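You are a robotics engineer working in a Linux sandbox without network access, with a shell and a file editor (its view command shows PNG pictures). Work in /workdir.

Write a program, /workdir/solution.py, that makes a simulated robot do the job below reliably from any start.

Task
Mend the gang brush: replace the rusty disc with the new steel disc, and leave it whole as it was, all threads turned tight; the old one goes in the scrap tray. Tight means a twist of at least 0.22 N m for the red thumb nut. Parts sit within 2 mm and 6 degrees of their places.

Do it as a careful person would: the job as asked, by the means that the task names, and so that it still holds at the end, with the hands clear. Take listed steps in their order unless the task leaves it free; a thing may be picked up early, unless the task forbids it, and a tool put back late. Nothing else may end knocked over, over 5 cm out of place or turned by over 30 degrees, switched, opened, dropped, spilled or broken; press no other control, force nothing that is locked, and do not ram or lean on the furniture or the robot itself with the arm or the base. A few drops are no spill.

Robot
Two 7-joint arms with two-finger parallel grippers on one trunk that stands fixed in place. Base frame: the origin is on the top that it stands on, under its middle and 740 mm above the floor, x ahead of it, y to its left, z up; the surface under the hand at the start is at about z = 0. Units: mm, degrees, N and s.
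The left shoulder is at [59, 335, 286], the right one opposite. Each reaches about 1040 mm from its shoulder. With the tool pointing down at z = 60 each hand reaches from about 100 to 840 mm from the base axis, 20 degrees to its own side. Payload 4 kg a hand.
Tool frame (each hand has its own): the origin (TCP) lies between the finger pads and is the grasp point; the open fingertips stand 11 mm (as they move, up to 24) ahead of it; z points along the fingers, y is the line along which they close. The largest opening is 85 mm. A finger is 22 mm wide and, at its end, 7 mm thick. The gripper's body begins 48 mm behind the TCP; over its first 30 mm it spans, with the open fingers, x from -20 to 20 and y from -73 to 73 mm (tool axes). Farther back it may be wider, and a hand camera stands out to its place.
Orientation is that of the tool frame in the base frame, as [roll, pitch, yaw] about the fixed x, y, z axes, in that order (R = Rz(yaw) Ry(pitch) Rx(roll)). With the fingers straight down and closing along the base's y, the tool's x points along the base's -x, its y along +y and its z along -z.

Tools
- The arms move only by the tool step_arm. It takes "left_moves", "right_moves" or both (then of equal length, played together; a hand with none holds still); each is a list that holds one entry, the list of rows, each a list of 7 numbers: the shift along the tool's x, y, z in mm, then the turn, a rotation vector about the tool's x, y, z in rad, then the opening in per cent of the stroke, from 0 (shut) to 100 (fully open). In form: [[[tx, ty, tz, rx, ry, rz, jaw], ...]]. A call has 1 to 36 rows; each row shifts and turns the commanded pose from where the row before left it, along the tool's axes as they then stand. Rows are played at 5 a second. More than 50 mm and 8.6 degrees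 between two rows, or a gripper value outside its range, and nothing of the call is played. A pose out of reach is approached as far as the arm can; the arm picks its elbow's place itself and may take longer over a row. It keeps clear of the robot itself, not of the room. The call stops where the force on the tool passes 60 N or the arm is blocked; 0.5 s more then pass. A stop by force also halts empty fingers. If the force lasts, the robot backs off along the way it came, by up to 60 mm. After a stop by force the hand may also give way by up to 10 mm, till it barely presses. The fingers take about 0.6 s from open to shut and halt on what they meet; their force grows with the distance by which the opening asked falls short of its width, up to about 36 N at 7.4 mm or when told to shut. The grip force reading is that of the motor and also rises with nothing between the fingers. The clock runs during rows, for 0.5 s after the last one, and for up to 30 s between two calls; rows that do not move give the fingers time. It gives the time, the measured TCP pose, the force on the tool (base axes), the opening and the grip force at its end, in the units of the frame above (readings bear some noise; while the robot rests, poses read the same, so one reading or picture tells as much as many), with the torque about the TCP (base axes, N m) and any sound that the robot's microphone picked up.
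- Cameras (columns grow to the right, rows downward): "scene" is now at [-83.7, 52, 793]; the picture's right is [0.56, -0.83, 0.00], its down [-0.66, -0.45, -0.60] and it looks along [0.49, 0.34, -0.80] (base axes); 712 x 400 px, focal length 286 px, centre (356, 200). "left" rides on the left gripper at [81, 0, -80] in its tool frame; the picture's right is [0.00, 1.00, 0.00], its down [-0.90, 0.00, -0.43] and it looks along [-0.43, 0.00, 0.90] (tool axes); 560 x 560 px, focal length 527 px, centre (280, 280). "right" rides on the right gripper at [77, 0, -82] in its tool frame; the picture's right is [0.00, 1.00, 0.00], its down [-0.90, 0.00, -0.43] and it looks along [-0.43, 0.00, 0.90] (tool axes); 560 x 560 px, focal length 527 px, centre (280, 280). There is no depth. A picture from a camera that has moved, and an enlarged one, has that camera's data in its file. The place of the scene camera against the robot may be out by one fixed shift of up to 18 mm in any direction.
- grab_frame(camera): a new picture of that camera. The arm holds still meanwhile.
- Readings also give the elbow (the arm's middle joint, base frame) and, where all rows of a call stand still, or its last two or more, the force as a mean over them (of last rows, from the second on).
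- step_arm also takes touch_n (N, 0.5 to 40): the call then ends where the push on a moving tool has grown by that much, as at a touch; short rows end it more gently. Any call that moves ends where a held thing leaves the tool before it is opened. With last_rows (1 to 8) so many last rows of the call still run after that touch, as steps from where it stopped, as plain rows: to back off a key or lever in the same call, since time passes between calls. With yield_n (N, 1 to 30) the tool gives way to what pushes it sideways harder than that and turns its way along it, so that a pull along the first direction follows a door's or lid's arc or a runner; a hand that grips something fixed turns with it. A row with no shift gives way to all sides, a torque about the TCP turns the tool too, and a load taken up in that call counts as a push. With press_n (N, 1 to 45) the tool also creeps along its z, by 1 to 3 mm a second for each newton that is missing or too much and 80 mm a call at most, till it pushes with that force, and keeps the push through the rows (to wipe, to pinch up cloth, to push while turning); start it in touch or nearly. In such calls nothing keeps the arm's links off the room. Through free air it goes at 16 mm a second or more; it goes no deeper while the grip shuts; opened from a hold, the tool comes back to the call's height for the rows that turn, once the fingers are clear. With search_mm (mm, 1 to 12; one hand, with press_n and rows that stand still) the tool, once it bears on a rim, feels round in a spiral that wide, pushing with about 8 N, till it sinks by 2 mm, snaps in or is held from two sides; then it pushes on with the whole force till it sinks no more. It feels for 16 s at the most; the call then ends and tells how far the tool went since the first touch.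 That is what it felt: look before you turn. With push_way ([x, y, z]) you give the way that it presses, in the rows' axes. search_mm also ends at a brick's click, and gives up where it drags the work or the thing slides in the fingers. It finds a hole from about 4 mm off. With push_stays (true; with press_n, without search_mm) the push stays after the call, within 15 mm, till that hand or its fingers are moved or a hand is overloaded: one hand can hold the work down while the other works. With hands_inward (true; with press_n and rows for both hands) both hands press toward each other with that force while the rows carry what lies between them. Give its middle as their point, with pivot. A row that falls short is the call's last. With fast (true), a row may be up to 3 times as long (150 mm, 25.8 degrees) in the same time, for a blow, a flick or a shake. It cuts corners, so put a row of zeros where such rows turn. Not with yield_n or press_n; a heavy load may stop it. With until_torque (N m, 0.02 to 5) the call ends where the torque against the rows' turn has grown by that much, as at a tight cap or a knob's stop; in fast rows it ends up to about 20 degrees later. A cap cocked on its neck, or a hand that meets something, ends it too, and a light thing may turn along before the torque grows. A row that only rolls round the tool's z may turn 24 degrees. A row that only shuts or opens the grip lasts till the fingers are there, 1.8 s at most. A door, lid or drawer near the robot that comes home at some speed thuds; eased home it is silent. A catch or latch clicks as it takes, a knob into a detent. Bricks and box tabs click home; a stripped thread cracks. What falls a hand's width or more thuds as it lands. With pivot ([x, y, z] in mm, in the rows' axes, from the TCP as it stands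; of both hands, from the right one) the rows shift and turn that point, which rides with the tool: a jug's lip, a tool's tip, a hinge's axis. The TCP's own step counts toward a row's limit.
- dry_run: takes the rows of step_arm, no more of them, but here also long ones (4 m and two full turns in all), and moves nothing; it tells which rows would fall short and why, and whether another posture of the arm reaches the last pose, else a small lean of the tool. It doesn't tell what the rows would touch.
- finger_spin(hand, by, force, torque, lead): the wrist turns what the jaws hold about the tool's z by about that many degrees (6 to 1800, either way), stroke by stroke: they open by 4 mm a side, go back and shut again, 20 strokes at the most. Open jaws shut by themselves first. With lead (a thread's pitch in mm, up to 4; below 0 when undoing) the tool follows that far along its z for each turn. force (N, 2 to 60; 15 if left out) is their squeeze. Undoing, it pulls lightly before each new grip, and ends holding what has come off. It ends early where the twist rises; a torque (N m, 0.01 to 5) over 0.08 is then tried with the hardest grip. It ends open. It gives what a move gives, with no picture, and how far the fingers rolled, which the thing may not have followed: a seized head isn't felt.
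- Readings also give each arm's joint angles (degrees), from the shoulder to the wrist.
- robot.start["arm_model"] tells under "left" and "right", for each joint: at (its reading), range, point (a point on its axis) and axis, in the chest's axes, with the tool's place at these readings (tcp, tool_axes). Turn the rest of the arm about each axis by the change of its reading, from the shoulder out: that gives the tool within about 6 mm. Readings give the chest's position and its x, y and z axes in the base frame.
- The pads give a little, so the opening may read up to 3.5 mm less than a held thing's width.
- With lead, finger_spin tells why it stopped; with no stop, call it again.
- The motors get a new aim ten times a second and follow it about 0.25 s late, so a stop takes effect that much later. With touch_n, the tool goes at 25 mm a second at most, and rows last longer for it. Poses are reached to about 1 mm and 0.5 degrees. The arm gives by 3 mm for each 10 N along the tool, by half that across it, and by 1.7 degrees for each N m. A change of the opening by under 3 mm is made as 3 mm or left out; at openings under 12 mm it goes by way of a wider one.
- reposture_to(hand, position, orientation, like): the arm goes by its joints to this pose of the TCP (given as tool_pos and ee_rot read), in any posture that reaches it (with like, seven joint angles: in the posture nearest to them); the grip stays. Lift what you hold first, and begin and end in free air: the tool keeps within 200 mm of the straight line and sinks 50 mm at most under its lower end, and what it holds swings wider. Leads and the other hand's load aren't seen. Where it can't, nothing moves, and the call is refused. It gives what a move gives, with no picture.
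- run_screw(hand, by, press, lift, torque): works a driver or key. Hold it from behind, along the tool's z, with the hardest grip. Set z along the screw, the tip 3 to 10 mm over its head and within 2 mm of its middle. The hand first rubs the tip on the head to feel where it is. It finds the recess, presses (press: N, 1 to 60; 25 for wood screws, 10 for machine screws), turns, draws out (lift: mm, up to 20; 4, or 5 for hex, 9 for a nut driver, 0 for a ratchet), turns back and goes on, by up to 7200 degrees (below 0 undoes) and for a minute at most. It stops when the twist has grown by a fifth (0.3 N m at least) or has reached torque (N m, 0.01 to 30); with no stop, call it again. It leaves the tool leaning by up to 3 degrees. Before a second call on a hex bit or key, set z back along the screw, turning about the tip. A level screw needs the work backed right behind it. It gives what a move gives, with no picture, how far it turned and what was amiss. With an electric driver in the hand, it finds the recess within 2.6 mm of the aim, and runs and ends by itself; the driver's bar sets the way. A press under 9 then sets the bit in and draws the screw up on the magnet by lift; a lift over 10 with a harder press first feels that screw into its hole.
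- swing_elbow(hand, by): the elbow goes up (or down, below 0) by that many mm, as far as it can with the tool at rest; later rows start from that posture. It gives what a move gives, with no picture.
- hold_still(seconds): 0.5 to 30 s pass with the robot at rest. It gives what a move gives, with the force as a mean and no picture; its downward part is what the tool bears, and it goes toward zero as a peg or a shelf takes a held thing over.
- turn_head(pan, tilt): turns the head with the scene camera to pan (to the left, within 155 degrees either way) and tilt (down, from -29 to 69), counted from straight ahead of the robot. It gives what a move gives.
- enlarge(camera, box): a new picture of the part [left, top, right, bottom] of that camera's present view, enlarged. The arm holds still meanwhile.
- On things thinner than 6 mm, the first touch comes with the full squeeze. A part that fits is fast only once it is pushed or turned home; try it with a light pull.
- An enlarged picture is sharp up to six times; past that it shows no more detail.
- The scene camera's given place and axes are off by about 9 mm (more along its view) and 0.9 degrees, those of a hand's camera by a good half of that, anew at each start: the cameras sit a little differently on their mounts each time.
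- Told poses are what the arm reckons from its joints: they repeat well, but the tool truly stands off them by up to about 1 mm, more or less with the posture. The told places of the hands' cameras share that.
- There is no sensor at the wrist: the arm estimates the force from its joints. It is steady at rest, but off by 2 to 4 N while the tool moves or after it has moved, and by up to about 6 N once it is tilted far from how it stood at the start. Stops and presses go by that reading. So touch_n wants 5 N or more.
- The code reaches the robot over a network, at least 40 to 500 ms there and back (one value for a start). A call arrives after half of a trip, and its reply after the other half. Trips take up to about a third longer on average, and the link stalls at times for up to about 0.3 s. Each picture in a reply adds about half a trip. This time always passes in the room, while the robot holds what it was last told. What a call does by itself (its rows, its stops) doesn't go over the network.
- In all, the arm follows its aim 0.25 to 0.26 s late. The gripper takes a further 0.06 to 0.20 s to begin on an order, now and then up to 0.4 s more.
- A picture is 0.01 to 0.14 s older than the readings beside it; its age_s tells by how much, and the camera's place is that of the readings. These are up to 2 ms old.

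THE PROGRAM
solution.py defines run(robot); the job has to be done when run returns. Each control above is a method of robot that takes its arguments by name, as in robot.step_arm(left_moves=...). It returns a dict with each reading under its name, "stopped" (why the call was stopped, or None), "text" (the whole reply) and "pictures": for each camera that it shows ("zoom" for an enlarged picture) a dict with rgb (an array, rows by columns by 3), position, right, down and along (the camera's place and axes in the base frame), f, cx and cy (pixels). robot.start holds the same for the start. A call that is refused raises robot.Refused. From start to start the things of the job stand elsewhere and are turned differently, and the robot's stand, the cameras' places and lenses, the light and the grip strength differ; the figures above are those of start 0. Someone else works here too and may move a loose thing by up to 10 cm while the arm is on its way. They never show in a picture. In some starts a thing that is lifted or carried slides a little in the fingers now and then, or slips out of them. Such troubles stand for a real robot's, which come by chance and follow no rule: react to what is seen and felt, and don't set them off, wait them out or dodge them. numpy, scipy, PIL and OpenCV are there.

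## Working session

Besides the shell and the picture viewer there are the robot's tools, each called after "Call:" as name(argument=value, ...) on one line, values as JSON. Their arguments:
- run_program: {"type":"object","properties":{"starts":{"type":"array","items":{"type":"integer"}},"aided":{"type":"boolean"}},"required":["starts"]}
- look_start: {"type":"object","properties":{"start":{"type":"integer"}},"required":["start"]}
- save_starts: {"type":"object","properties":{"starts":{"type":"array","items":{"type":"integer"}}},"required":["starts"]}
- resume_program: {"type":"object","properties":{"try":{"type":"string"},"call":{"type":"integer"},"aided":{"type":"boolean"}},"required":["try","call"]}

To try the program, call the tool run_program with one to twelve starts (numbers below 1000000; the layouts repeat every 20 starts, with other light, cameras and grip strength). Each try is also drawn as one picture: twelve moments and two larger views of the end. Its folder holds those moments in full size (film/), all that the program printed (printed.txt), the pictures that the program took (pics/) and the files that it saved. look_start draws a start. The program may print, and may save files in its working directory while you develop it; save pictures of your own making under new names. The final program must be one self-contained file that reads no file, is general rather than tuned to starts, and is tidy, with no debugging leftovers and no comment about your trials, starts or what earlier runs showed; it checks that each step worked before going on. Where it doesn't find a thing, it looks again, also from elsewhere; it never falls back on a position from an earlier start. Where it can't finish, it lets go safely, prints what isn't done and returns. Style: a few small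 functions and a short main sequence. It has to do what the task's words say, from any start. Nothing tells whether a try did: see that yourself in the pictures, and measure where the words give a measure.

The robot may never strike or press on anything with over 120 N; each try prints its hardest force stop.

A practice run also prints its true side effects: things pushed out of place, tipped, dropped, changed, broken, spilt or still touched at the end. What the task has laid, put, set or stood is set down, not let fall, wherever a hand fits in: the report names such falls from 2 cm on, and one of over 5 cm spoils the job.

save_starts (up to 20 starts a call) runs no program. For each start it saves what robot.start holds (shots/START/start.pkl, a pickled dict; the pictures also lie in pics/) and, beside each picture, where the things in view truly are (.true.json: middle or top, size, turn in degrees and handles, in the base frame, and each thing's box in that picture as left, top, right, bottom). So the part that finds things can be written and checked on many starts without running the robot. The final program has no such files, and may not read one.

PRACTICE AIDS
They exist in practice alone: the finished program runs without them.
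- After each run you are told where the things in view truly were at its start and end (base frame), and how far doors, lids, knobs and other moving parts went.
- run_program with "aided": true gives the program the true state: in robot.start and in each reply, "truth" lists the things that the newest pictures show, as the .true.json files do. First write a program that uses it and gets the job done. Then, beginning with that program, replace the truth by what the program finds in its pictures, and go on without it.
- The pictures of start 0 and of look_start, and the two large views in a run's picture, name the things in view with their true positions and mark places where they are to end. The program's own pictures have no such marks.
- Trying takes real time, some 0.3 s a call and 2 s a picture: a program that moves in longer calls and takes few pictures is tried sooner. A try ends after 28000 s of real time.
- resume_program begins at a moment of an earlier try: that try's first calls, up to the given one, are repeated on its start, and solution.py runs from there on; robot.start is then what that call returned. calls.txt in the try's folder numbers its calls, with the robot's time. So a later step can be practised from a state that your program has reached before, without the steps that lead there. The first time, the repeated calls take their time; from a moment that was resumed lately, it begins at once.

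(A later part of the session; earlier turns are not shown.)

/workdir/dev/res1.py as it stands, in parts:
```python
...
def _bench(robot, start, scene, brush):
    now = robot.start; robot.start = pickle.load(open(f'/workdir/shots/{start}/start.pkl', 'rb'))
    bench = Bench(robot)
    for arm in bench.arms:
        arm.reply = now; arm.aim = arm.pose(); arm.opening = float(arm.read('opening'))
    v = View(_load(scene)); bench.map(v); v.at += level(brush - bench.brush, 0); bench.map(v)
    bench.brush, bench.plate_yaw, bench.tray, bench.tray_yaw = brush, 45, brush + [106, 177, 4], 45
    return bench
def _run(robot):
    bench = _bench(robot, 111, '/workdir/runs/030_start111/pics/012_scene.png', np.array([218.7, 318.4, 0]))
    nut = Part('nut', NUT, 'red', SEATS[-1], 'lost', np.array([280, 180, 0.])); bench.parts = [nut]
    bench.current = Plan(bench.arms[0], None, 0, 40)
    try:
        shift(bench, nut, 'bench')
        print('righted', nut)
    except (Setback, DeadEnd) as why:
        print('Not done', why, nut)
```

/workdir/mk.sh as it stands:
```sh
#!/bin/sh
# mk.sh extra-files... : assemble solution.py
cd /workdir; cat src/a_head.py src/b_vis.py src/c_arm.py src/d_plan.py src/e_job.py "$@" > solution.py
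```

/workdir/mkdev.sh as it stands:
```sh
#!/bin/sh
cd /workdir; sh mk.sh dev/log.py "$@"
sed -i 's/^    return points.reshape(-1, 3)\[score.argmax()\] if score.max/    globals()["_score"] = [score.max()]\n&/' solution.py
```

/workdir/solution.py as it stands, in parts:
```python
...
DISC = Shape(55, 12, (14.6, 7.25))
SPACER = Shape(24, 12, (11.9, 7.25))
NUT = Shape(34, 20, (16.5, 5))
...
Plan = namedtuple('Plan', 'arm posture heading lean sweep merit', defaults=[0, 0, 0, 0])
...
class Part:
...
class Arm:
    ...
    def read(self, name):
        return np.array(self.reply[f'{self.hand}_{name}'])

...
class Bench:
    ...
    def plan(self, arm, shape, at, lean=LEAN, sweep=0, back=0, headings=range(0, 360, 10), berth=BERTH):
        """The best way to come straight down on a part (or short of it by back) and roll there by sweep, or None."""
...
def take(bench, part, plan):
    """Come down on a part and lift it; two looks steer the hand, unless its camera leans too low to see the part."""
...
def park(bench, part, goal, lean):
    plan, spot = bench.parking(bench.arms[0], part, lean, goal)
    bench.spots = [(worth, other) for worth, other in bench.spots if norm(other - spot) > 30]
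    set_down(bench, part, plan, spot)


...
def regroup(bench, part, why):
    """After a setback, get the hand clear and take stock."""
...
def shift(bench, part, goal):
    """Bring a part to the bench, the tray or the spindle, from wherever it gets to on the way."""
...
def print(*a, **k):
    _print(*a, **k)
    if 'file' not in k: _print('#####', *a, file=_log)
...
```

```bash
cd /workdir && python - <<'EOF'
import os
P=sorted(p for p in os.listdir('runs/040_start208/pics') if p.endswith('png') and not p.startswith('000'))
G=[l.split()[0] for l in open('runs/040_start208/calls.txt') if 'grab_frame' in l]
print(list(zip(P,G))[:22])
EOF
python - <<'EOF'
s=open('/workdir/dev/res1.py').read()
s=s[:s.index('def _run')]+'''def _run(robot):
    import glob
    scene = sorted(glob.glob('/workdir/runs/040_start208/pics/*_scene.png'))[1]
    bench = _bench(robot, 208, scene, np.array([184., 283., 0]))
    P = lambda *a: np.array(a, float)
    spacer = Part('spacer', SPACER, 'grey', 88, 'lost', P(210, 150, 0))
    bench.parts = [Part('nut', NUT, 'red', 112, 'bench', P(270, 190, 0)), Part('new disc', DISC, 'grey', None, 'bench', P(111, 64, 0)),
                   Part('steel disc', DISC, 'grey', 100, 'bench', P(68, 191, 0)), spacer]
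    bench.current = Plan(bench.arms[0], None, 0, 40)
    try:
        shift(bench, spacer, 'bench')
        print('righted', spacer)
        for k in range(2):
            take(bench, spacer, bench.plan(bench.arms[0], SPACER, spacer.at, -25))
            spacer.on_rim = True
            try: park(bench, spacer, 'bench', 55)
            except Setback as why: regroup(bench, spacer, why)
            spacer.place = 'lost'
            print('tipped', spacer)
            shift(bench, spacer, 'bench')
            print('righted', spacer)
        shift(bench, spacer, 'spindle')
        print('on', spacer)
    except (Setback, DeadEnd) as why:
        print('Not done', why, spacer)
'''
open('/workdir/dev/res2.py','w').write(s)
EOF
sh mkdev.sh dev/res2.py; tail -5 solution.py; python -c "import ast;ast.parse(open('/workdir/solution.py').read())"
```

```text
[('012_scene.png', '9'), ('015_right.png', '11'), ('018_right.png', '13'), ('019_right.png', '14'), ('021_right.png', '16'), ('024_right.png', '18'), ('032_right.png', '24'), ('034_right.png', '26'), ('286_right.png', '244'), ('290_right.png', '248'), ('296_right.png', '254'), ('298_right.png', '256'), ('309_right.png', '266'), ('311_right.png', '268'), ('315_right.png', '272'), ('317_right.png', '274'), ('330_right.png', '286'), ('333_right.png', '289'), ('335_right.png', '291'), ('337_right.png', '293'), ('342_right.png', '298'), ('344_right.png', '300')]
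            print('righted', spacer)
        shift(bench, spacer, 'spindle')
        print('on', spacer)
    except (Setback, DeadEnd) as why:
        print('Not done', why, spacer)
```

Call:
resume_program(try="040_start208", call=287, aided=true)

```text
start 208: the program ran to its end; ended at 1006 s after 150 calls; force stops 0; side effects: none; picture: runs/043_start208/film.png
truly, at the start (base frame, mm): steel disc middle [111.0, 64.0, 6.0], turned -144.0 degrees; brass disc middle [184.0, 283.0, 82.0], turned -135.0 degrees; steel disc middle [184.0, 283.0, 106.0], turned -135.0 degrees; red thumb nut middle [184.0, 283.0, 122.0], turned -135.0 degrees; rusty disc middle [184.0, 283.0, 58.0], turned -135.0 degrees; scrap top [290.0, 460.0, 4.0], turned -135.0 degrees; leaflet middle [462.0, 100.0, 133.0], turned -119.0 degrees; scrap tray middle [290.0, 460.0, 15.0], turned -135.0 degrees; brass impeller middle [559.0, 559.0, 9.0], turned -135.0 degrees; seal carton middle [474.0, 643.0, 10.0], turned -51.0 degrees
truly, at the end (base frame, mm): steel disc middle [111.0, 64.0, 6.0], turned -144.0 degrees; brass disc middle [184.0, 283.0, 82.0], turned -135.0 degrees; black spacer middle [184.0, 283.0, 94.0], turned 48.0 degrees; steel disc middle [68.0, 191.0, 6.0], turned -115.0 degrees; red thumb nut middle [270.0, 190.0, 10.0], turned -63.0 degrees; rusty disc middle [184.0, 283.0, 58.0], turned -135.0 degrees; scrap top [290.0, 460.0, 4.0], turned -135.0 degrees; scrap tray middle [290.0, 460.0, 15.0], turned -135.0 degrees; leaflet middle [462.0, 100.0, 133.0], turned -119.0 degrees
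righted Part(name='spacer', kind=Shape(width=24, height=12, rings=(11.9, 7.25)), colour='grey', seat=88, place='bench', at=array([172.6, 145.7,   0. ]), on_rim=False, upside_down=False)
tipped Part(name='spacer', kind=Shape(width=24, height=12, rings=(11.9, 7.25)), colour='grey', seat=88, place='lost', at=array([201.9, 154.3,   0. ]), on_rim=True, upside_down=False)
righted Part(name='spacer', kind=Shape(width=24, height=12, rings=(11.9, 7.25)), colour='grey', seat=88, place='bench', at=array([328.7, 225.3,   0. ]), on_rim=False, upside_down=False)
spacer: stopped (right hand): the held thing left the tool; the commanded pose is now the measured one
tipped Part(name='spacer', kind=Shape(width=24, height=12, rings=(11.9, 7.25)), colour='grey', seat=88, place='lost', at=array([285.3, 240.5,   0. ]), on_rim=True, upside_down=False)
righted Part(name='spacer', kind=Shape(width=24, height=12, rings=(11.9, 7.25)), colour='grey', seat=88, place='bench', at=array([294.3, 256.9,   0. ]), on_rim=False, upside_down=False)
on Part(name='spacer', kind=Shape(width=24, height=12, rings=(11.9, 7.25)), colour='grey', seat=88, place='spindle', at=array([184.1, 282. ,  88. ]), on_rim=False, upside_down=False)
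```

```bash
cd /workdir; grep -v ' repo \|>grip' runs/043_start208/log.txt | cut -c1-190 | head -110
```

```text
3 pic right _run>find_again>look_at ('steel di', 111, 64, 6, 0) ('brass di', 184, 283, 82, 0) ('steel di', 68, 191, 6, 0) ('red thum', 270, 190, 10, 0) ('rusty di', 184, 283, 58, 0) ('scrap 
      find 24 grey [184. 283. 100.] 3 -> None -0.00
6 pic right _run>find_again>search>look_at ('black sp', 199, 136, 12, 90)
      find 24 grey [210. 150.  12.] 170 -> None -0.00
8 pic right _run>find_again>search>look_at
      find 24 grey [200.5 135.5  12. ] 10 -> None -0.00
10 pic right _run>turn_over>look_at
14 738.1 (15) step r _run>turn_over>take [200.9 135.2 179.9] F [ 0.2  1.6 -0.1] o 38.7 q [74 31  2 90 -1 60 49]
15 pic right _run>turn_over>take
16 739.9 (17) step r _run>turn_over>take [199.9 135.1  70.5] F [-0.6  1.6 -0.2] o 38.7 q [73 40  1 97 -1 43 48]
17 pic right _run>turn_over>take
18 741.3 (19) step r _run>turn_over>take [199.9 135.   70.7] F [-0.6  1.6 -0.1] o 38.7 q [73 40  1 97 -1 43 48]
19 744.1 (20) step r _run>turn_over>take [200.  134.5  25.6] F [-0.2  0.2  0.8] o 38.7 q [73 45  0 98  0 37 48]
21 748.2 (23) step r _run>turn_over>take>lift>rise [200.  135.  180.3] F [-1.6  2.5 -0.2] o 22.7 q [72 31 -1 90  1 60 47]
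24 761.0 (36) step r _run>turn_over>park>set_down [173.7 139.3  64.4] F [ 0.3 -0.5 -1.8] o 22.7 q [ 49  50   1 133  60 -57   3]
25 764.7 (38) step r _run>turn_over>park>set_down>lower [173.9 140.   22.6] F [ 0.7  0.1 -1.3] o 22.7 q [ 49  58   0 131  56 -60   9] STOP stopped in row 15 (right hand): touch
27 767.8 (40) step r _run>turn_over>park>set_down>lower>rise [173.8 138.9 179.8] F [ 0.6  0.7 -1.7] o 36.0 q [ 46  29  -4 132  75 -46 -22]
28 pic right _run>turn_over>park>set_down ('black sp', 171, 146, 6, 0)
      find 24 grey [170. 150.  12.] 25 -> [ 2.1 -5.1] 0.91
31 pic right _run>find_again>look_at
      find 24 grey [184. 283. 100.] 3 -> None -0.00
34 pic right _run>find_again>search>look_at
      find 24 grey [170. 150.  12.] 170 -> [ 2.6 -4.3] 0.89
36 pic right _run>find_again>search>look_at
      find 24 grey [172.6 145.7  12. ] 10 -> [0. 0.] 0.90
##### righted Part(name='spacer', kind=Shape(width=24, height=12, rings=(11.9, 7.25)), colour='grey', seat=88, place='bench', at=array([172.6, 145.7,   0. ]), on_rim=False, upside_down=False
41 793.8 (58) step r _run>take [177.9 142.8 179.8] F [0.6 1.9 0.5] o 36.0 q [ 60  31  -1  96 151 -57 106]
42 795.2 (59) step r _run>take [177.5 143.2  73.5] F [ 0.4  0.2 -0.8] o 36.0 q [ 58  41  -4 101 146 -43 115]
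43 796.1 (60) step r _run>take [177.5 142.7  73.3] F [ 0.8  1.7 -0.8] o 36.0 q [ 58  41  -4 101 146 -42 115]
44 798.9 (61) step r _run>take [177.5 143.2  27.8] F [ 0.5  0.4 -0.3] o 36.0 q [ 56  47  -6 102 144 -37 119]
46 803.2 (65) step r _run>take>lift>rise [177.9 142.7 180.5] F [0.1 1.7 0.7] o 23.7 q [ 59  31  -2  95 151 -57 106]
49 818.9 (79) step r _run>park>set_down [212.  139.1  64.7] F [ 0.7  1.4 -1.7] o 23.7 q [ 49  50   1 135  50 -59   4]
50 822.6 (82) step r _run>park>set_down>lower [212.2 139.7  23.4] F [ 2.8  0.2 -0.4] o 23.7 q [ 49  58   1 133  47 -63   9] STOP stopped in row 15 (right hand): touch
52 825.4 (84) step r _run>park>set_down>lower>rise [212.8 138.7 180.6] F [ 1.3 -0.5 -1.3] o 38.7 q [ 44  28  -5 134  64 -43 -19]
53 pic right _run>park>set_down ('black sp', 201, 156, 12, 90)
##### tipped Part(name='spacer', kind=Shape(width=24, height=12, rings=(11.9, 7.25)), colour='grey', seat=88, place='lost', at=array([201.9, 154.3,   0. ]), on_rim=True, upside_down=False)
56 pic right _run>find_again>look_at
      find 24 grey [184. 283. 100.] 3 -> None -0.00
64 pic right _run>find_again>search>look_at
      find 24 grey [210. 150.  12.] 170 -> None -0.00
66 pic right _run>find_again>search>look_at
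      find 24 grey [202. 155.  12.] 10 -> None -0.00
68 pic right _run>turn_over>look_at
72 861.4 (108) step r _run>turn_over>take [202.3 154.4 179.6] F [ 0.1  0.  -0.1] o 38.7 q [  75   33    2   86   -1   61 -151]
73 pic right _run>turn_over>take
74 863.3 (109) step r _run>turn_over>take [202.3 154.   71. ] F [-0.8  1.9  0.2] o 38.7 q [  74   42    1   93   -1   45 -152]
75 pic right _run>turn_over>take
76 864.7 (111) step r _run>turn_over>take [202.2 153.9  70.7] F [-0.3  1.5  0.9] o 38.7 q [  74   42    1   93   -1   45 -152]
77 867.4 (112) step r _run>turn_over>take [201.8 154.1  25.9] F [-0.8  1.3  0.8] o 38.7 q [  74   46    1   94   -1   40 -151]
79 871.8 (115) step r _run>turn_over>take>lift>rise [202.  154.  179.7] F [-0.5  0.5 -0.4] o 23.2 q [  75   33    2   86   -2   62 -151]
82 881.9 (126) step r _run>turn_over>park>set_down [319.  226.3  65.2] F [-0.6  0.   0.3] o 23.2 q [  89   54    2  102   94   48 -151]
83 885.7 (129) step r _run>turn_over>park>set_down>lower [319.5 226.1  22.9] F [1.2 0.  1. ] o 23.2 q [  89   60    2  100   97   48 -156] STOP stopped in row 15 (right hand): touch
85 888.6 (131) step r _run>turn_over>park>set_down>lower>rise [320.  226.4 180.1] F [-0.2 -0.2 -1.1] o 36.0 q [  86   41   -2  101   83   51 -132]
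86 pic right _run>turn_over>park>set_down ('black sp', 328, 226, 6, 0)
      find 24 grey [330. 230.  12.] 25 -> [-2.1 -4.7] 0.90
89 pic right _run>find_again>look_at
      find 24 grey [184. 283. 100.] 3 -> None -0.00
95 pic right _run>find_again>search>look_at
      find 24 grey [330. 230.  12.] 170 -> [-1.3 -5.2] 0.89
97 pic right _run>find_again>search>look_at
      find 24 grey [328.7 224.8  12. ] 10 -> [0.  0.4] 0.90
##### righted Part(name='spacer', kind=Shape(width=24, height=12, rings=(11.9, 7.25)), colour='grey', seat=88, place='bench', at=array([328.7, 225.3,   0. ]), on_rim=False, upside_down=False
101 921.2 (152) step r _run>take [324.7 229.6 179.6] F [-0.4  0.3  0.5] o 36.0 q [ 74  62  -2  33  22 100  56]
102 922.6 (152) step r _run>take [325.3 229.7  73.7] F [0.3 0.9 1.3] o 36.0 q [74 66 -2 42 22 87 51]
103 923.6 (153) step r _run>take [325.1 229.5  73.6] F [-0.3 -0.4  0.2] o 36.0 q [74 66 -2 42 22 87 51]
104 926.4 (154) step r _run>take [325.1 229.7  28.1] F [1.9 0.7 0.9] o 36.0 q [74 70 -2 43 22 82 49]
106 930.7 (158) step r _run>take>lift>rise [325.  229.9 179.7] F [-0.2  0.9  2.2] o 23.2 q [ 74  62  -2  33  22 100  56]
##### spacer: stopped (right hand): the held thing left the tool; the commanded pose is now the measured one
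112 947.6 (175) step r _run>regroup>rise [285.3 240.6 180.5] F [ 0.2  0.8 -1.1] o 38.7 q [ 66  33  -2 123   3 -31   0]
##### tipped Part(name='spacer', kind=Shape(width=24, height=12, rings=(11.9, 7.25)), colour='grey', seat=88, place='lost', at=array([285.3, 240.5,   0. ]), on_rim=True, upside_down=False)
115 pic right _run>find_again>look_at ('black sp', 294, 258, 6, 180)
      find 24 grey [184. 283. 100.] 3 -> None -0.00
123 pic right _run>find_again>search>look_at
      find 24 grey [290. 250.  12.] 170 -> [4.3 6.9] 0.90
125 pic right _run>find_again>search>look_at
      find 24 grey [294.3 256.9  12. ] 10 -> [0. 0.] 0.90
##### righted Part(name='spacer', kind=Shape(width=24, height=12, rings=(11.9, 7.25)), colour='grey', seat=88, place='bench', at=array([294.3, 256.9,   0. ]), on_rim=False, upside_down=False
130 978.8 (195) step r _run>measure_spindle [187.2 278.  157.7] F [0.8 1.5 0. ] o 66.9 q [ 58  42  -4  88 -51  46 105]
131 pic right _run>measure_spindle
      find 12 None [184. 283. 127.] 4 -> [ 0.4 -0.7] 0.97
132 980.2 (196) step r _run>measure_spindle>rise [187.6 277.7 180.6] F [-1.4  1.4 -2. ] o 66.9 q [ 58  40  -4  87 -49  49 101]
135 984.0 (198) step r _run>take [297.2 248.6 180.2] F [ 0.6  0.8 -0.2] o 36.0 q [ 51  38  -2  92 -54  41  98]
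136 pic right _run>take
      find 24 grey [294.3 256.9  12. ] 130 -> [0.  0.4] 0.90
137 986.3 (200) step r _run>take [297.5 249.2  72.8] F [ 0.5  0.6 -1. ] o 36.0 q [ 45  49 -11  96 -64  28 115]
138 pic right _run>take
      find 24 grey [294.3 257.3  12. ] 15 -> [0. 0.] 0.92
139 987.7 (202) step r _run>take [297.  248.7  72.3] F [-0.5  0.2 -2.5] o 36.0 q [ 45  49 -11  96 -64  28 115]
140 990.5 (203) step r _run>take [297.9 248.8  27.8] F [2.1 2.  0. ] o 36.0 q [ 43  55 -15  96 -68  24 123]
142 994.8 (206) step r _run>take>lift>rise [296.9 249.  180.5] F [ 0.6  1.  -1. ] o 23.7 q [ 50  38  -3  92 -54  40  97]
144 997.2 (208) step r _run>thread_on [189.6 275.3 174.7] F [-0.6 -0.9 -1.6] o 23.7 q [ 58  41  -4  88 -50  48 103]
145 998.6 (209) step r _run>thread_on>rise [190.2 275.6 160.4] F [-0.2  0.9 -0.2] o 23.7 q [ 58  42  -4  88 -51  47 105]
146 pic right _run>thread_on ('black sp', 184, 284, 139, 179)
      find 24 grey [184.6 282.3 144.8] 12 -> [0.  0.2] 0.84
147 1003.2 (215) step r _run>thread_on>lower [190.  275.1 116. ] F [0.8 1.  1.2] o 23.7 q [ 56  46  -7  90 -53  42 110] STOP stopped in row 17 (right hand): touch
149 1005.5 (216) step r _run>thread_on>lower>rise [190.6 275.5 180.3] F [ 0.8  1.6 -1.9] o 36.5 q [ 57  40  -5  87 -48  48 101]
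150 pic right _run>thread_on ('black sp', 184, 283, 94, 180)
      find 24 grey [184.4 282.3 100. ] 4 -> [-0.3 -0.3] 0.90
##### on Part(name='spacer', kind=Shape(width=24, height=12, rings=(11.9, 7.25)), colour='grey', seat=88, place='spindle', at=array([184.1, 282. ,  88. ]), on_rim=False, upside_down=False)
```

```bash
cd /workdir && sh mk.sh && awk 'length>120' solution.py | wc -l && python -c "import solution; print('ok')" && grep -n -i -E "harness|truth|open\(|debug|start [0-9]|trial" solution.py; wc -l solution.py; cp solution.py dev/clean_v4.py; cat solution.py
```

```text
0
ok
1041 solution.py
"""Mend the gang brush: undo the nut, unstack, swap the rusty disc for the new one, restack, tighten."""
from collections import namedtuple
from contextlib import suppress
from dataclasses import dataclass

import cv2
import numpy as np
from numpy.linalg import norm
from scipy import ndimage
from scipy.optimize import minimize
from scipy.signal import fftconvolve
from scipy.spatial.transform import Rotation

UP = np.array([0., 0., 1.])
LEAN = 40        # leaning so far, the hand clears the spindle and its camera is straight over the grip
HOVER = 180      # height of the TCP between moves
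PLAY = 12        # how much wider than a part the fingers open
BERTH = 28       # how far the arms keep off the leaflet
TIP = 127        # height of the spindle's tip
SEATS = (52, 64, 76, 88, 100, 112)    # heights of the undersides: discs and spacers in turn, then the nut
PERCH = 121      # where the loose nut's underside rests on the tip
PITCH = 1.5
STROKES = 50     # more than the whole thread takes
TWIST = 0.35     # N m: well over the 0.22 asked for, and under what makes the fingers slip
REST = {'left': (-135, 15, 0, 60, 0, 60, 0), 'right': (50, 0, 0, 60, 0, 60, 0)}

Shape = namedtuple('Shape', 'width height rings')    # rings: radii of the edges on its upper face
DISC = Shape(55, 12, (14.6, 7.25))
SPACER = Shape(24, 12, (11.9, 7.25))
NUT = Shape(34, 20, (16.5, 5))
SPINDLE = Shape(12, 0, (4,))
ON_RIM = {NUT: Shape(40, 17, ()), SPACER: Shape(27, 12, ())}    # lying so: corner to corner, and up to the axis
PLATE = np.array([55, 32])                           # half sides of the brush's foot
TRAY = np.array([65, 55])
LEAFLET = np.array([210, 133])                       # half its width, and how far back its upper edge leans
WOOD = (.2, .28)                                     # the bench's tint under a neutral light
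TINTS = {'grey': (0, 0), 'brass': (.21, .63), 'rusty': (.34, .18), 'red': (.84, .07)}
DISCS = {'grey': 'steel disc', 'brass': 'brass disc', 'rusty': 'rusty disc'}
SPACERS = {'grey': 'spacer'}

Plan = namedtuple('Plan', 'arm posture heading lean sweep merit', defaults=[0, 0, 0, 0])


@dataclass(eq=False)
class Part:
    name: str
    kind: Shape
    colour: str
    seat: float               # height of its underside on the finished brush
    place: str = 'spindle'    # or 'bench', 'tray', 'hand', 'lost'
    at: np.ndarray = None     # middle of its underside
    on_rim: bool = False
    upside_down: bool = False

    @property
    def shape(self):
        return ON_RIM[self.kind] if self.on_rim else self.kind


class Setback(Exception):
    """A step did not work out."""


class Moved(Setback):
    """A part is no longer where it was left."""


class DeadEnd(Exception):
    """There is nothing left to try."""


# ---------------------------------------------------------------- geometry

def level(xy, z):
    return np.array([xy[0], xy[1], z], float)


def direction(degrees):
    angle = np.radians(degrees)
    return np.stack([np.cos(angle), np.sin(angle), 0 * angle], -1)


def tool_axes(heading, lean):
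    """Orientation of a hand whose fingers lean from straight down toward the heading."""
    angles = np.stack(np.broadcast_arrays(heading, 180 - lean), -1)
    return Rotation.from_euler('ZY', angles, degrees=True).as_matrix() * [-1, -1, 1]


def finger_reach(opening):
    """How far the fingertips stand ahead of the TCP; they swing on 57 mm links."""
    return -29 + 53 * np.sqrt(1 - ((opening / 2 - 5) / 57) ** 2)


def grip_offset(shape, heading, lean):
    """From a part's underside to the TCP of a grip whose pads end just above that underside."""
    reach, (cos, sin, _) = finger_reach(shape.width), direction(lean)
    return (shape.height / 2 - 3.5 + 11 * abs(sin) + reach * cos) * UP - (reach - 10) * sin * direction(heading)


def hand_balls(opening):
    """Balls (x, y, z, radius) that enclose the hand and wrist, in the tool frame."""
    side, end = opening / 2, finger_reach(opening - PLAY)
    half = [(x, side + 3.5, end - 3, 3.5) for x in (-8, 0, 8)]
    half += [(-4, side + 5, end - 17, 8), (4, side + 5, end - 17, 8), (0, side + 12, end - 42, 15),
             (0, 42 + side / 4, -62, 21), (0, 10, -85, 36), (52, 25, -148, 23)]
    middle = [(-44, 0, -105, 25), (78, 0, -98, 30)] + [(0, 0, z, 46) for z in (-130, -180, -230, -280)]
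    return np.array(half + [(x, -y, z, r) for x, y, z, r in half] + middle)


def block(xy, top, radius=0, half=(0, 0), yaw=0, taper=0):
    """An obstacle: a rectangle with these half sides, grown by the radius; with a taper it narrows to a ridge."""
    return (*xy[:2], *direction(yaw)[:2], *half, radius, top, taper)


TRUNK = [block((0, 0), 60, 55), block((-33, 0), 90, 15, (92, 18)), block((-25, 0), 350, 22, (25, 0)),
         block((-95, 0), 850, 28, (45, 0))]
WALLS = [block((380, -380), 2000, 90, (2000, 100), 45),    # grown by what the elbow may stray from its plan
         block((-340, -340), 2000, 0, (100, 2000), 45)]


def gap(points, blocks):
    """Distance from each point to the nearest block, below zero inside one."""
    x, y, cos, sin, long, wide, radius, top, taper = np.transpose(blocks)
    dx, dy, z = points[..., :1] - x, points[..., 1:2] - y, points[..., 2:]
    along, across = abs(dx * cos + dy * sin) - long, (abs(dy * cos - dx * sin) - wide + taper * z) / np.hypot(1, taper)

    def both(a, b):
        return np.hypot(np.maximum(a, 0), np.maximum(b, 0)) + np.minimum(np.maximum(a, b), 0)
    return both(both(along, across) - radius, z - top).min(-1)


# ---------------------------------------------------------------- pictures

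class View:
    """A picture with its camera's pose, corrected by a shift (mm) and a turn (rad / 100) in its own axes."""

    def __init__(self, picture, mount=None):
        mount = np.zeros(6) if mount is None else mount
        axes = np.column_stack([picture['right'], picture['down'], picture['along']])
        self.at = picture['position'] + axes @ mount[:3]
        self.axes = axes @ Rotation.from_rotvec(mount[3:] / 100).as_matrix()
        self.rgb, self.f, self.middle = picture['rgb'], picture['f'], np.array([picture['cx'], picture['cy']]) - .5

    def pixels(self, points):
        ray = (points - self.at) @ self.axes
        return self.middle + self.f * ray[..., :2] / np.maximum(ray[..., 2:], 1)

    def colours(self, points):
        """Log colours at a sheet of points."""
        pixels = self.pixels(points).astype('f4')
        rgb = cv2.remap(self.rgb, pixels, None, cv2.INTER_LINEAR, borderMode=cv2.BORDER_REPLICATE)
        return np.log(rgb + np.float32(15))

    def tints(self, points):
        """Log ratios of red to green and of green to blue, as they would be under a neutral light."""
        return -np.diff(cv2.GaussianBlur(self.colours(points), (0, 0), 1)) - colour_cast(self.rgb)

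    def sees(self, points):
        pixels = self.pixels(points)
        return ((pixels > 0) & (pixels < self.rgb.shape[1::-1])).all(-1)


def colour_cast(rgb):
    """How far light and camera have shifted the tint of the bench's wood, the warmest of the plain colours."""
    tints = -np.diff(np.log(cv2.blur(rgb, (5, 5))[::8, ::8] + 15.)).reshape(-1, 2) - WOOD
    tints = tints[abs(tints[:, 0] - tints[:, 1]) < .15]    # neither brass, rust nor red
    cast = np.clip(np.percentile(tints.mean(1), [97, 97]), -.05, .1)
    for within in (.2, .15, .1):
        wood = tints[norm(tints - cast, axis=1) < within]
        cast = np.median(wood, 0) if len(wood) else cast
    return cast.astype('f4')


def sheet(middle, reach, step):
    """A level square of points."""
    count = int(reach / step)
    y, x = np.mgrid[-count:count + 1, -count:count + 1] * step
    return middle + np.dstack([x, y, 0 * x])


def calibrate(picture, tcp, axes, opening):
    """The correction of a hand camera's pose that puts the fingertips' outline where the picture shows it."""
    side, end = opening / 2, finger_reach(opening)
    edges = [edge for way in (-1, 1) for t in np.linspace(0, 1, 12) for edge in (
        (9.4, way * (side + 2 + 3.5 * t), end - 1.6, .7, 0, .7),
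        (6 - 12 * t, way * side, end, 0, -way, 0),
        (-11, way * side, end - 6 - 12 * t, 0, -way, 0))]
    points, outward = tcp + np.array(edges)[:, :3] @ axes.T, np.array(edges)[:, 3:] @ axes.T
    light = cv2.GaussianBlur(np.log(picture['rgb'].max(2) + np.float32(10)), (0, 0), 1)

    def contrast(view, places, spread):
        outer, inner = (ndimage.map_coordinates(light, view.pixels(places + way * outward).T[::-1], order=1)
                        for way in (spread, -spread))
        return np.tanh(1.5 * (outer - inner)).mean(0)

    told = View(picture)
    shifts = np.mgrid[-21:22:1.5, -14:15, -21:22:1.5].reshape(3, -1).T @ axes.T
    mount = np.r_[shifts[contrast(told, points - shifts[:, None], 1.2).argmax()] @ told.axes, 0, 0, 0]
    for spread in (.7, .3):
        simplex = mount + np.vstack([np.zeros(6), spread * np.eye(6)])
        mount = minimize(lambda m: .002 * m[3:] @ m[3:] - contrast(View(picture, m), points, spread), mount,
                         method='Nelder-Mead', options={'initial_simplex': simplex, 'xatol': .02}).x
    return mount if contrast(View(picture, mount), points, 1.2) > .5 else None


def find(view, shape, colour, near, reach, others=()):
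    """The middle of a round part's upper face, within reach of near and at its height, or None."""
    step = .8 * (view.at[2] - near[2]) / view.f
    points = sheet(near, reach + shape.width / 2, step)
    colours = cv2.GaussianBlur(view.colours(points), (0, 0), 1.2)
    dy, dx = np.gradient(colours, axis=(0, 1))
    edges = ((dx + 1j * dy) ** 2).sum(2) / ((dx * dx + dy * dy).sum(2) + .035 ** 2)
    spokes = sheet(0, shape.width / 2 + 4 * step, step) @ [1, 1j, 0]

    def round_mean(image, radius, phase=0):
        """Mean on the circle round each point; of edges, with phase 2: 1 if they run along it, -1 if across."""
        ring = np.exp(-.5 * ((abs(spokes) - radius) / step) ** 2)
        return fftconvolve(image, ring / ring.sum() * np.exp(-1j * phase * np.angle(spokes)), 'same').real

    away, body = norm(points - near, axis=2), .38 * shape.width
    score = np.mean([round_mean(edges, radius, 2) for radius in shape.rings], 0) - .15 * (away > 12)
    score *= view.sees(points) & (away <= reach)
    if shape == DISC:      # its bristles run outward
        score *= round_mean(edges, body, 2) < -.12
    if shape == SPACER:    # it is black, unlike a disc's hub, and rounder than when it lies on its rim
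        score *= (score > .6) & (round_mean(colours.mean(2), body) < np.log(.7 * np.median(view.rgb.max(2))))
    if colour:
        tint = np.dstack([round_mean(layer, body) for layer in cv2.split(view.tints(points))])
        score *= norm(tint - TINTS[colour], axis=2) == np.min([norm(tint - each, axis=2) for each in TINTS.values()], 0)
    for other in others:
        score *= norm(points[..., :2] - other[:2], axis=2) > 15
    return points.reshape(-1, 3)[score.argmax()] if score.max() > .45 else None


def largest(mask):
    labels = ndimage.label(mask)[0]
    return mask & (labels == np.bincount(labels.ravel(), mask.ravel()).argmax())


def hull(mask):
    if not mask.any():
        return mask
    return cv2.fillConvexPoly(np.zeros_like(mask, 'u1'), cv2.convexHull(cv2.findNonZero(mask.astype('u1'))), 1) > 0


def lone_patch(mask, within, size):
    """Index of the patch of about that many pixels across that stands most on its own."""
    inner, outer = (ndimage.uniform_filter(mask * 1., int(share * size) | 1) for share in (.8, 1.8))
    return np.unravel_index((within * inner * (1 - outer) ** 2).argmax(), mask.shape)


def find_on_rim(view, part, reach, others=()):
    """The middle and the yaw of the axis of a nut or spacer that lies on its rim, or None."""
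    near, width = part.at + part.shape.height * UP, part.kind.width
    points = sheet(near, reach + width, 1)
    tints = view.tints(points)
    if part.kind == NUT:
        alike = tints[..., 0] > .5
    else:    # dark, or at least grey where it shines
        alike = view.colours(points).mean(2) + tints.sum(2) < np.log(.8 * np.median(view.rgb.max(2)))
    labels = ndimage.label(ndimage.binary_opening(alike & view.sees(points), iterations=2))[0]
    wood = norm(tints - WOOD, axis=2) < .12
    for label in np.flatnonzero(abs(np.bincount(labels.ravel()) / (width * part.kind.height) - 1.3) < .6):
        patch = points[labels == label][:, :2]
        middle, sides, yaw = cv2.minAreaRect(patch.astype('f4'))
        around = abs(norm(points[..., :2] - middle, axis=2) - width) < 2
        fits = abs(max(sides) - width - 3) < 7 and len(patch) > .8 * np.prod(sides) and wood[around].mean() > .46
        if fits and norm(middle - near[:2]) < reach and all(norm(middle - other[:2]) > 15 for other in others):
            return level(middle, near[2]), yaw + 90 * (sides[0] > sides[1])


def neck_ahead(view, middle, axis):
    """Tells whether the nut's dark neck, which is next to its foot, lies that way from its middle."""
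    across = np.cross(view.at - middle, axis)
    turns = Rotation.from_rotvec(np.outer(range(50, 131, 5), axis), degrees=True)
    rim = middle + turns.apply(across / norm(across) * (NUT.width / 2 - 1))
    light = view.colours(rim + np.multiply.outer((5, -5), axis)[:, None]).mean((1, 2))
    return light[0] < light[1]


def find_tray(view, near, reach):
    """Middle, yaw and half sides of what is seen of the tray, which is red at both its foot and its rim."""
    points = sheet(level(near, 0), reach, 2)
    red = largest(view.sees(points) & (view.tints(points)[..., 0] > .5) & (view.tints(points + 30 * UP)[..., 0] > .5))
    if not red.any():
        raise Setback('the scrap tray is not in view')
    middle, sides, yaw = cv2.minAreaRect(points[red][:, :2].astype('f4'))
    return level(middle, 4), yaw + 90 * (sides[0] < sides[1]), np.sort(sides)[::-1] / 2


def find_plate_yaw(view, brush):
    """The yaw at which the brush's foot would cover the least bare wood."""
    points = sheet(level(brush, 8), norm(PLATE), 1)
    wood = points[view.tints(points).sum(2) > .2]
    return min(range(0, 180, 3), key=lambda yaw: (gap(wood, [block(brush, 20, half=PLATE, yaw=yaw)]) < 0).sum())


def find_leaflet(outline, brush):
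    """Middle and yaw of the standing leaflet's ridge; the long side of its outline next to the brush is its foot."""
    corners = cv2.approxPolyDP(cv2.convexHull(outline[:, :2].astype('f4')), 12, True)[:, 0]
    sides = [(a, b) for a, b in zip(corners, np.roll(corners, -1, 0)) if norm(b - a) > 250]
    if not sides:
        return None
    a, b = min(sides, key=lambda side: norm(np.mean(side, 0) - brush[:2]))
    yaw, half = np.degrees(np.arctan2(*(b - a)[::-1])), max(norm(b - a) / 2, LEAFLET[0])
    near, along = (a, half) if norm(a) < norm(b) else (b, -half)    # its far end may be hidden
    return level(near, 0) + along * direction(yaw) + LEAFLET[1] * direction(yaw + 90), (half, LEAFLET[1]), yaw
< truncated lines 312-683 >
...ch.tray, back, arms)
        if view:
            bench.tray, bench.tray_yaw, half = find_tray(view, bench.tray, 200)
            if abs(half - TRAY).max() < 6:
                return
    raise Setback('no view shows the whole tray')


def note_resting_place(bench, part):
    in_tray = gap(part.at, [block(bench.tray, 99, half=TRAY, yaw=bench.tray_yaw)]) < -10
    on_foot = gap(part.at, [block(bench.brush, 99, half=PLATE, yaw=bench.plate_yaw)]) < 0
    part.place, part.at = 'tray' if in_tray else 'bench', level(part.at, bench.tray[2] if in_tray else 8 * on_foot)


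def find_again(bench, part):
    """Look for a lost part on the spindle, then on the bench, and see how it lies."""
    bench.arms[0].grip(DISC.width + PLAY)
    part.on_rim = part.upside_down = False
    near, part.at = part.at, level(bench.brush, PERCH if part.kind == NUT else part.seat)
    if part.seat and sight(bench, look_at(bench, bench.brush, 0), part, 3):
        part.place = 'spindle'
        return
    part.at = level(near, 0)
    search(bench, part)
    note_resting_place(bench, part)
    if part.shape == NUT:
        view = look_at(bench, part.at, 170) or look_at(bench, part.at, 130)
        part.upside_down = sight(bench, view, part, 10) and neck_ahead(view, part.at + NUT.height / 2 * UP, UP)


def identify(bench, seat):
    """The part that lies on top of the stack, at this height."""
    shape, names = (SPACER, SPACERS) if SEATS.index(seat) % 2 else (DISC, DISCS)
    for back in (0, 10, 20):
        view = look_at(bench, bench.brush, back)
        for colour, name in names.items():
            part = Part(name, shape, colour, seat, at=level(bench.brush, seat))
            if sight(bench, view, part, 4):
                bench.parts.append(part)
                return part
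    raise DeadEnd(f'the part at height {seat} is not as expected')


def overview(bench):
    """Swing both arms out of the scene camera's way and map the bench; gives that camera's view."""
    for arm in bench.arms:
        arm.rise(max(arm.aim[0][2], 340))
    for arm in bench.arms[::-1]:
        arm.swing(np.array(REST[arm.hand]))
    for pan, tilt in ((50, 58), (25, 52), (75, 62)):
        bench.robot.turn_head(pan=pan, tilt=tilt)
        scene = View(bench.robot.grab_frame(camera='scene')['pictures']['scene'])
        with suppress(Setback):
            bench.map(scene)
            return scene
    raise DeadEnd('the scene camera does not show the work')


def survey(bench):
    """Find the nut, the tray and the new disc; the nut's place also sets the scene camera's map right."""
    scene = overview(bench)
    if (plan := bench.spin_plan(-1)) and plan.arm is not bench.arms[0]:
        bench.arms.reverse()
    nut = Part('nut', NUT, 'red', SEATS[-1], at=level(bench.brush, SEATS[-1]))
    search(bench, nut)
    scene.at += level(nut.at - bench.brush, 0)
    new = Part('new disc', DISC, 'grey', None, 'bench', bench.map(scene))
    bench.brush = level(nut.at, 0)
    bench.plate_yaw = find_plate_yaw(bench.arms[0].view(), bench.brush)
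    if sight(bench, look_at(bench, bench.brush, 100), nut, 10):
        bench.gauge = bench.current, nut.at
    inspect_tray(bench)
    search(bench, new)
    bench.parts += [nut, new]
    return nut, new


def sits_low(bench, nut):
    """Tells whether the same slanting look as at first shows the nut at the same height."""
    if bench.gauge is None:
        return nut.at[2] < nut.seat + 2
    plan, first = bench.gauge
    top = find(bench.travel(plan).view(), NUT, nut.colour, first + NUT.height * UP, 10)
    return top is not None and norm((top - first)[:2]) < 1.5


# ---------------------------------------------------------------- handling

def take(bench, part, plan):
    """Come down on a part and lift it; two looks steer the hand, unless its camera leans too low to see the part."""
    arm = bench.travel(plan)
    offset, axes = grip_offset(part.shape, plan.heading, plan.lean), tool_axes(plan.heading, plan.lean)
    arm.grip(part.shape.width + PLAY)
    planned = part.at
    for height, reach in ((HOVER, 130), (part.at[2] + offset[2] + 45, 15)):
        arm.slide(level(part.at + offset, height), axes)
        if part.place == 'spindle':
            sight(bench, arm.view(), part, 3)
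        elif plan.lean >= 0 and not sight(bench, arm.view(), part, reach):
            part.place = 'lost'
            raise Setback('it is not where it was')
        if norm(part.at - planned) > 6:
            raise Moved('it has moved')
    arm.slide(level(part.at + offset, height))
    if arm.slide(part.at + offset, stride=5, touch_n=9) and arm.aim[0][2] > part.at[2] + offset[2] + 3:
        raise Setback('something is in the way of the hand')
    arm.grip(0)
    lift(arm, part)


def lift(arm, part):
    part.place = 'hand'
    if not arm.holds(part) or arm.rise(HOVER, stride=15) or not arm.holds(part):
        raise Setback('the fingers do not hold it')


def lower(arm, part, offset, at, touch_n, early):
    """Feel the held part down to its place, let go and rise; it may touch that much early."""
    goal = at + offset
    touched = arm.slide(goal - 12 * UP, stride=3.5, touch_n=touch_n)
    if not arm.holds(part) or not touched or arm.aim[0][2] > goal[2] + early:
        raise Setback('it did not come down on its place')
    arm.grip(part.shape.width + PLAY)
    part.place, part.at = 'lost', at
    arm.rise(HOVER)


def set_down(bench, part, plan, spot):
    arm = bench.travel(plan)
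    offset = grip_offset(part.shape, plan.heading, plan.lean)
    arm.slide(level(spot + offset, spot[2] + offset[2] + 40), tool_axes(plan.heading, plan.lean))
    lower(arm, part, offset, spot, touch_n=7, early=10)
    if not sight(bench, arm.view(), part, 25):
        raise Setback('it is not where it was put')
    note_resting_place(bench, part)


def park(bench, part, goal, lean):
    plan, spot = bench.parking(bench.arms[0], part, lean, goal)
    bench.spots = [(worth, other) for worth, other in bench.spots if norm(other - spot) > 30]
    set_down(bench, part, plan, spot)


def scrap(bench, part):
    inspect_tray(bench, bench.arms[:1])
    set_down(bench, part, bench.plan_for(bench.arms[0], 'tray', part), bench.tray)
    inspect_tray(bench)
    note_resting_place(bench, part)


def measure_spindle(bench, arm):
    """See the spindle's tip from where parts will be lined up with it, so that the camera's errors cancel."""
    heading = bench.travel(arm.station).station.heading
    arm.grip(DISC.width + PLAY)
    arm.slide(level(bench.brush, TIP + 6) + grip_offset(DISC, heading, LEAN), tool_axes(heading, LEAN))
    arm.spindle = find(arm.view(), SPINDLE, None, level(bench.brush, TIP), 4)
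    arm.rise(HOVER)
    if arm.spindle is None:
        raise Setback('the spindle does not show')


def thread_on(bench, part):
    """Line the held part's hole up with the spindle by eye and slide it down."""
    arm = bench.travel(bench.arms[0].station)
    offset = grip_offset(part.shape, arm.station.heading, LEAN)
    arm.slide(level(arm.spindle, TIP + 20) + offset, tool_axes(arm.station.heading, LEAN))
    if arm.rise(TIP + 6 + offset[2], stride=5, touch_n=9):
        raise Setback('it hangs too low in the fingers')
    for _ in range(6):
        top = find(arm.view(), part.shape, part.colour, arm.pose()[0] - offset + part.shape.height * UP, 12)
        if top is None:
            raise Setback('it does not lie level in the fingers')
        error = level(arm.spindle - top, 0)
        if norm(error) < .6:
            break
        arm.slide(arm.aim[0] + .75 * error)
    seat = level(arm.spindle, PERCH if part.shape == NUT else part.seat)
    lower(arm, part, level(arm.aim[0] - seat, offset[2]), seat, touch_n=11, early=4)
    if not sight(bench, arm.view(), part, 4):
        raise Setback('it is not on the spindle')
    part.place = 'spindle'


def pulls_free(arm):
    """Shut the fingers on the nut and try it with a light pull."""
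    arm.grip(0)
    return not arm.rise(arm.aim[0][2] + 8, stride=1.5, touch_n=8)


def stroke(bench, nut, way):
    """Take the nut from above and turn it down (1) or up (-1) as far as the wrist has room; tells what stopped it."""
    plan = bench.spin_plan(way)
    arm = bench.travel(plan)
    arm.grip(NUT.width + PLAY)
    goal = level(bench.brush, nut.at[2]) + grip_offset(NUT, 0, 0)
    arm.slide(level(goal, HOVER), tool_axes(plan.heading, 0))
    if arm.slide(goal, stride=5, touch_n=9):
        raise Setback('something is in the way of the hand')
    room = abs(arm.reply.get(f"{arm.hand} joints allow a turn about the tool's z of", (360, 360))[way < 0]) - 20
    if room < 30:
        raise Setback('the wrist has no room to roll')
    by, limit = way * min(abs(plan.sweep), room), {'torque': TWIST} if way > 0 else {}
    stopped = arm.call('finger_spin', hand=arm.hand, by=by, lead=way * PITCH, force=25, **limit)
    arm.aim, rolled = arm.pose(), arm.reply.get('fingers rolled', 0)
    if arm.read('opening') < NUT.width - 5:
        nut.place = 'lost'
        raise Setback('the fingers did not meet it')
    bench.brush = level(arm.aim[0], 0)
    nut.at = level(bench.brush, np.clip(nut.at[2] - PITCH * rolled / 360, nut.seat, PERCH))
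    if 'come off' in stopped or (way < 0 and nut.at[2] == PERCH and pulls_free(arm)):
        arm.opening = 0
        lift(arm, nut)
    else:
        arm.grip(NUT.width + PLAY)
        arm.rise(HOVER)
    return stopped


def unscrew(bench, nut):
    for _ in range(STROKES):
        stroke(bench, nut, -1)
        if nut.place == 'hand':
            return
    raise DeadEnd('the nut does not come off')


# ---------------------------------------------------------------- the job

def carry(bench, part, goal):
    """Take a part up, and on to the tray or the spindle if one arm does both with ease."""
    picks = [bench.plan_for(arm, part.place, part) for arm in bench.arms]
    easy = [pick for pick in picks if pick and pick.merit > 0]
    legs = [(pick, bench.plan_for(pick.arm, goal, part)) for pick in easy if goal != 'bench']
    direct = bench.best(pick for pick, onward in legs if onward and bench.route(pick.posture, onward))
    if not direct:
        pick = bench.best(easy or picks) if easy or part.place == 'spindle' else bench.corner_plan(part)
        return take(bench, part, pick)
    if goal == 'spindle' and direct.arm.spindle is None:
        return measure_spindle(bench, direct.arm)
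    take(bench, part, direct)
    (scrap if goal == 'tray' else thread_on)(bench, part)


def turn_over(bench, part):
    """Tip a part from its rim onto its foot, or from its head onto its rim; from a corner it is fetched first."""
    lean, headings = -25, range(0, 360, 10)
    if part.on_rim:
        lean, headings, view = 0, (), look_at(bench, part.at, 0)
        if outline := view and find_on_rim(view, part, 10):
            middle, yaw = outline
            headings = (yaw + 180 * neck_ahead(view, middle, direction(yaw)),) if part.kind == NUT else (yaw, yaw + 180)
    plan = headings and bench.best(bench.plan(arm, part.shape, part.at, lean, headings=headings) for arm in bench.arms)
    if not plan or bench.failures(plan.arm, plan.posture) > 1:
        return carry(bench, part, 'bench')
    take(bench, part, plan)
    part.on_rim, part.upside_down = part.upside_down, False
    park(bench, part, 'bench', 55)
    part.place = 'lost'


def regroup(bench, part, why):
    """After a setback, get the hand clear and take stock."""
    print(f'{part.name}: {why}')
    arm = bench.arms[0]
    if part.place == 'hand' and not arm.holds(part):
        part.place, part.at = 'lost', level(arm.pose()[0], 0)
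        arm.grip(part.shape.width + PLAY)
    elif not isinstance(why, Moved):
        bench.failed.append(bench.current)
        if bench.current is arm.station:
            arm.station = arm.spindle = None
    away = level(arm.aim[0] - bench.other(arm).point[0], 0)
    for _ in range(2):
        with suppress(Setback):
            return arm.rise(max(arm.aim[0][2], HOVER))
        with suppress(Setback):    # get out from under the other arm's shoulder
            arm.slide(arm.aim[0] + 30 * away / norm(away), stride=5, touch_n=9)


def shift(bench, part, goal):
    """Bring a part to the bench, the tray or the spindle, from wherever it gets to on the way."""
    for _ in range(24):
        if part.place == 'lost':
            find_again(bench, part)
        if part.place == goal and not (part.on_rim or part.upside_down):
            return
        try:
            if part.place == 'hand':
                park(bench, part, goal, bench.current.lean)
            elif part.on_rim or part.upside_down:
                turn_over(bench, part)
            elif part.place == 'spindle' and part.kind == NUT:
                unscrew(bench, part)
            else:
                carry(bench, part, goal)
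        except Setback as why:
            regroup(bench, part, why)
    raise DeadEnd(f'the {part.name} did not get to the {goal}')


def run_down(bench, nut):
    """Turn the nut down till two grips in a row find it tight; tells whether it then sits on the stack."""
    tight = 0
    for _ in range(STROKES):
        try:
            tight = tight + 1 if 'rose to the torque' in stroke(bench, nut, 1) else 0
            if tight >= 2:
                return sits_low(bench, nut)
        except Setback as why:
            regroup(bench, nut, why)
            shift(bench, nut, 'spindle')
    return False


def fasten(bench, nut):
    """Put the nut on and tighten it; one that binds high up is taken off and started anew."""
    for again in range(3):
        if again:
            shift(bench, nut, 'bench')
        shift(bench, nut, 'spindle')
        if run_down(bench, nut):
            return
    raise DeadEnd('the nut did not come tight on the stack')


def unstack(bench):
    """Lay the parts aside down to the rusty disc; gives that, and the others from the lowest up."""
    aside = []
    for seat in SEATS[-2::-1]:
        part = identify(bench, seat)
        if part.colour == 'rusty':
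            return part, aside
        shift(bench, part, 'bench')
        aside.insert(0, part)
    raise DeadEnd('no disc looks rusty')


def withdraw(bench):
    """Lay down whatever is still held and take the arm away."""
    for part in bench.parts:
        if part.place == 'hand':
            shift(bench, part, 'bench')
    bench.rest()


def run(robot):
    bench = Bench(robot)
    try:
        nut, new = survey(bench)
        shift(bench, nut, 'bench')
        rusty, aside = unstack(bench)
        shift(bench, rusty, 'tray')
        new.seat, rusty.seat = rusty.seat, None
        for part in [new] + aside:
            shift(bench, part, 'spindle')
        fasten(bench, nut)
        print('The brush is mended.')
    except (Setback, DeadEnd) as why:
        print(f'Not done: {why}.', *(f'{part.name}: {part.place};' for part in bench.parts))
    try:
        withdraw(bench)
    except (Setback, DeadEnd) as why:
        print(f'The arm is not back at rest: {why}.')
```

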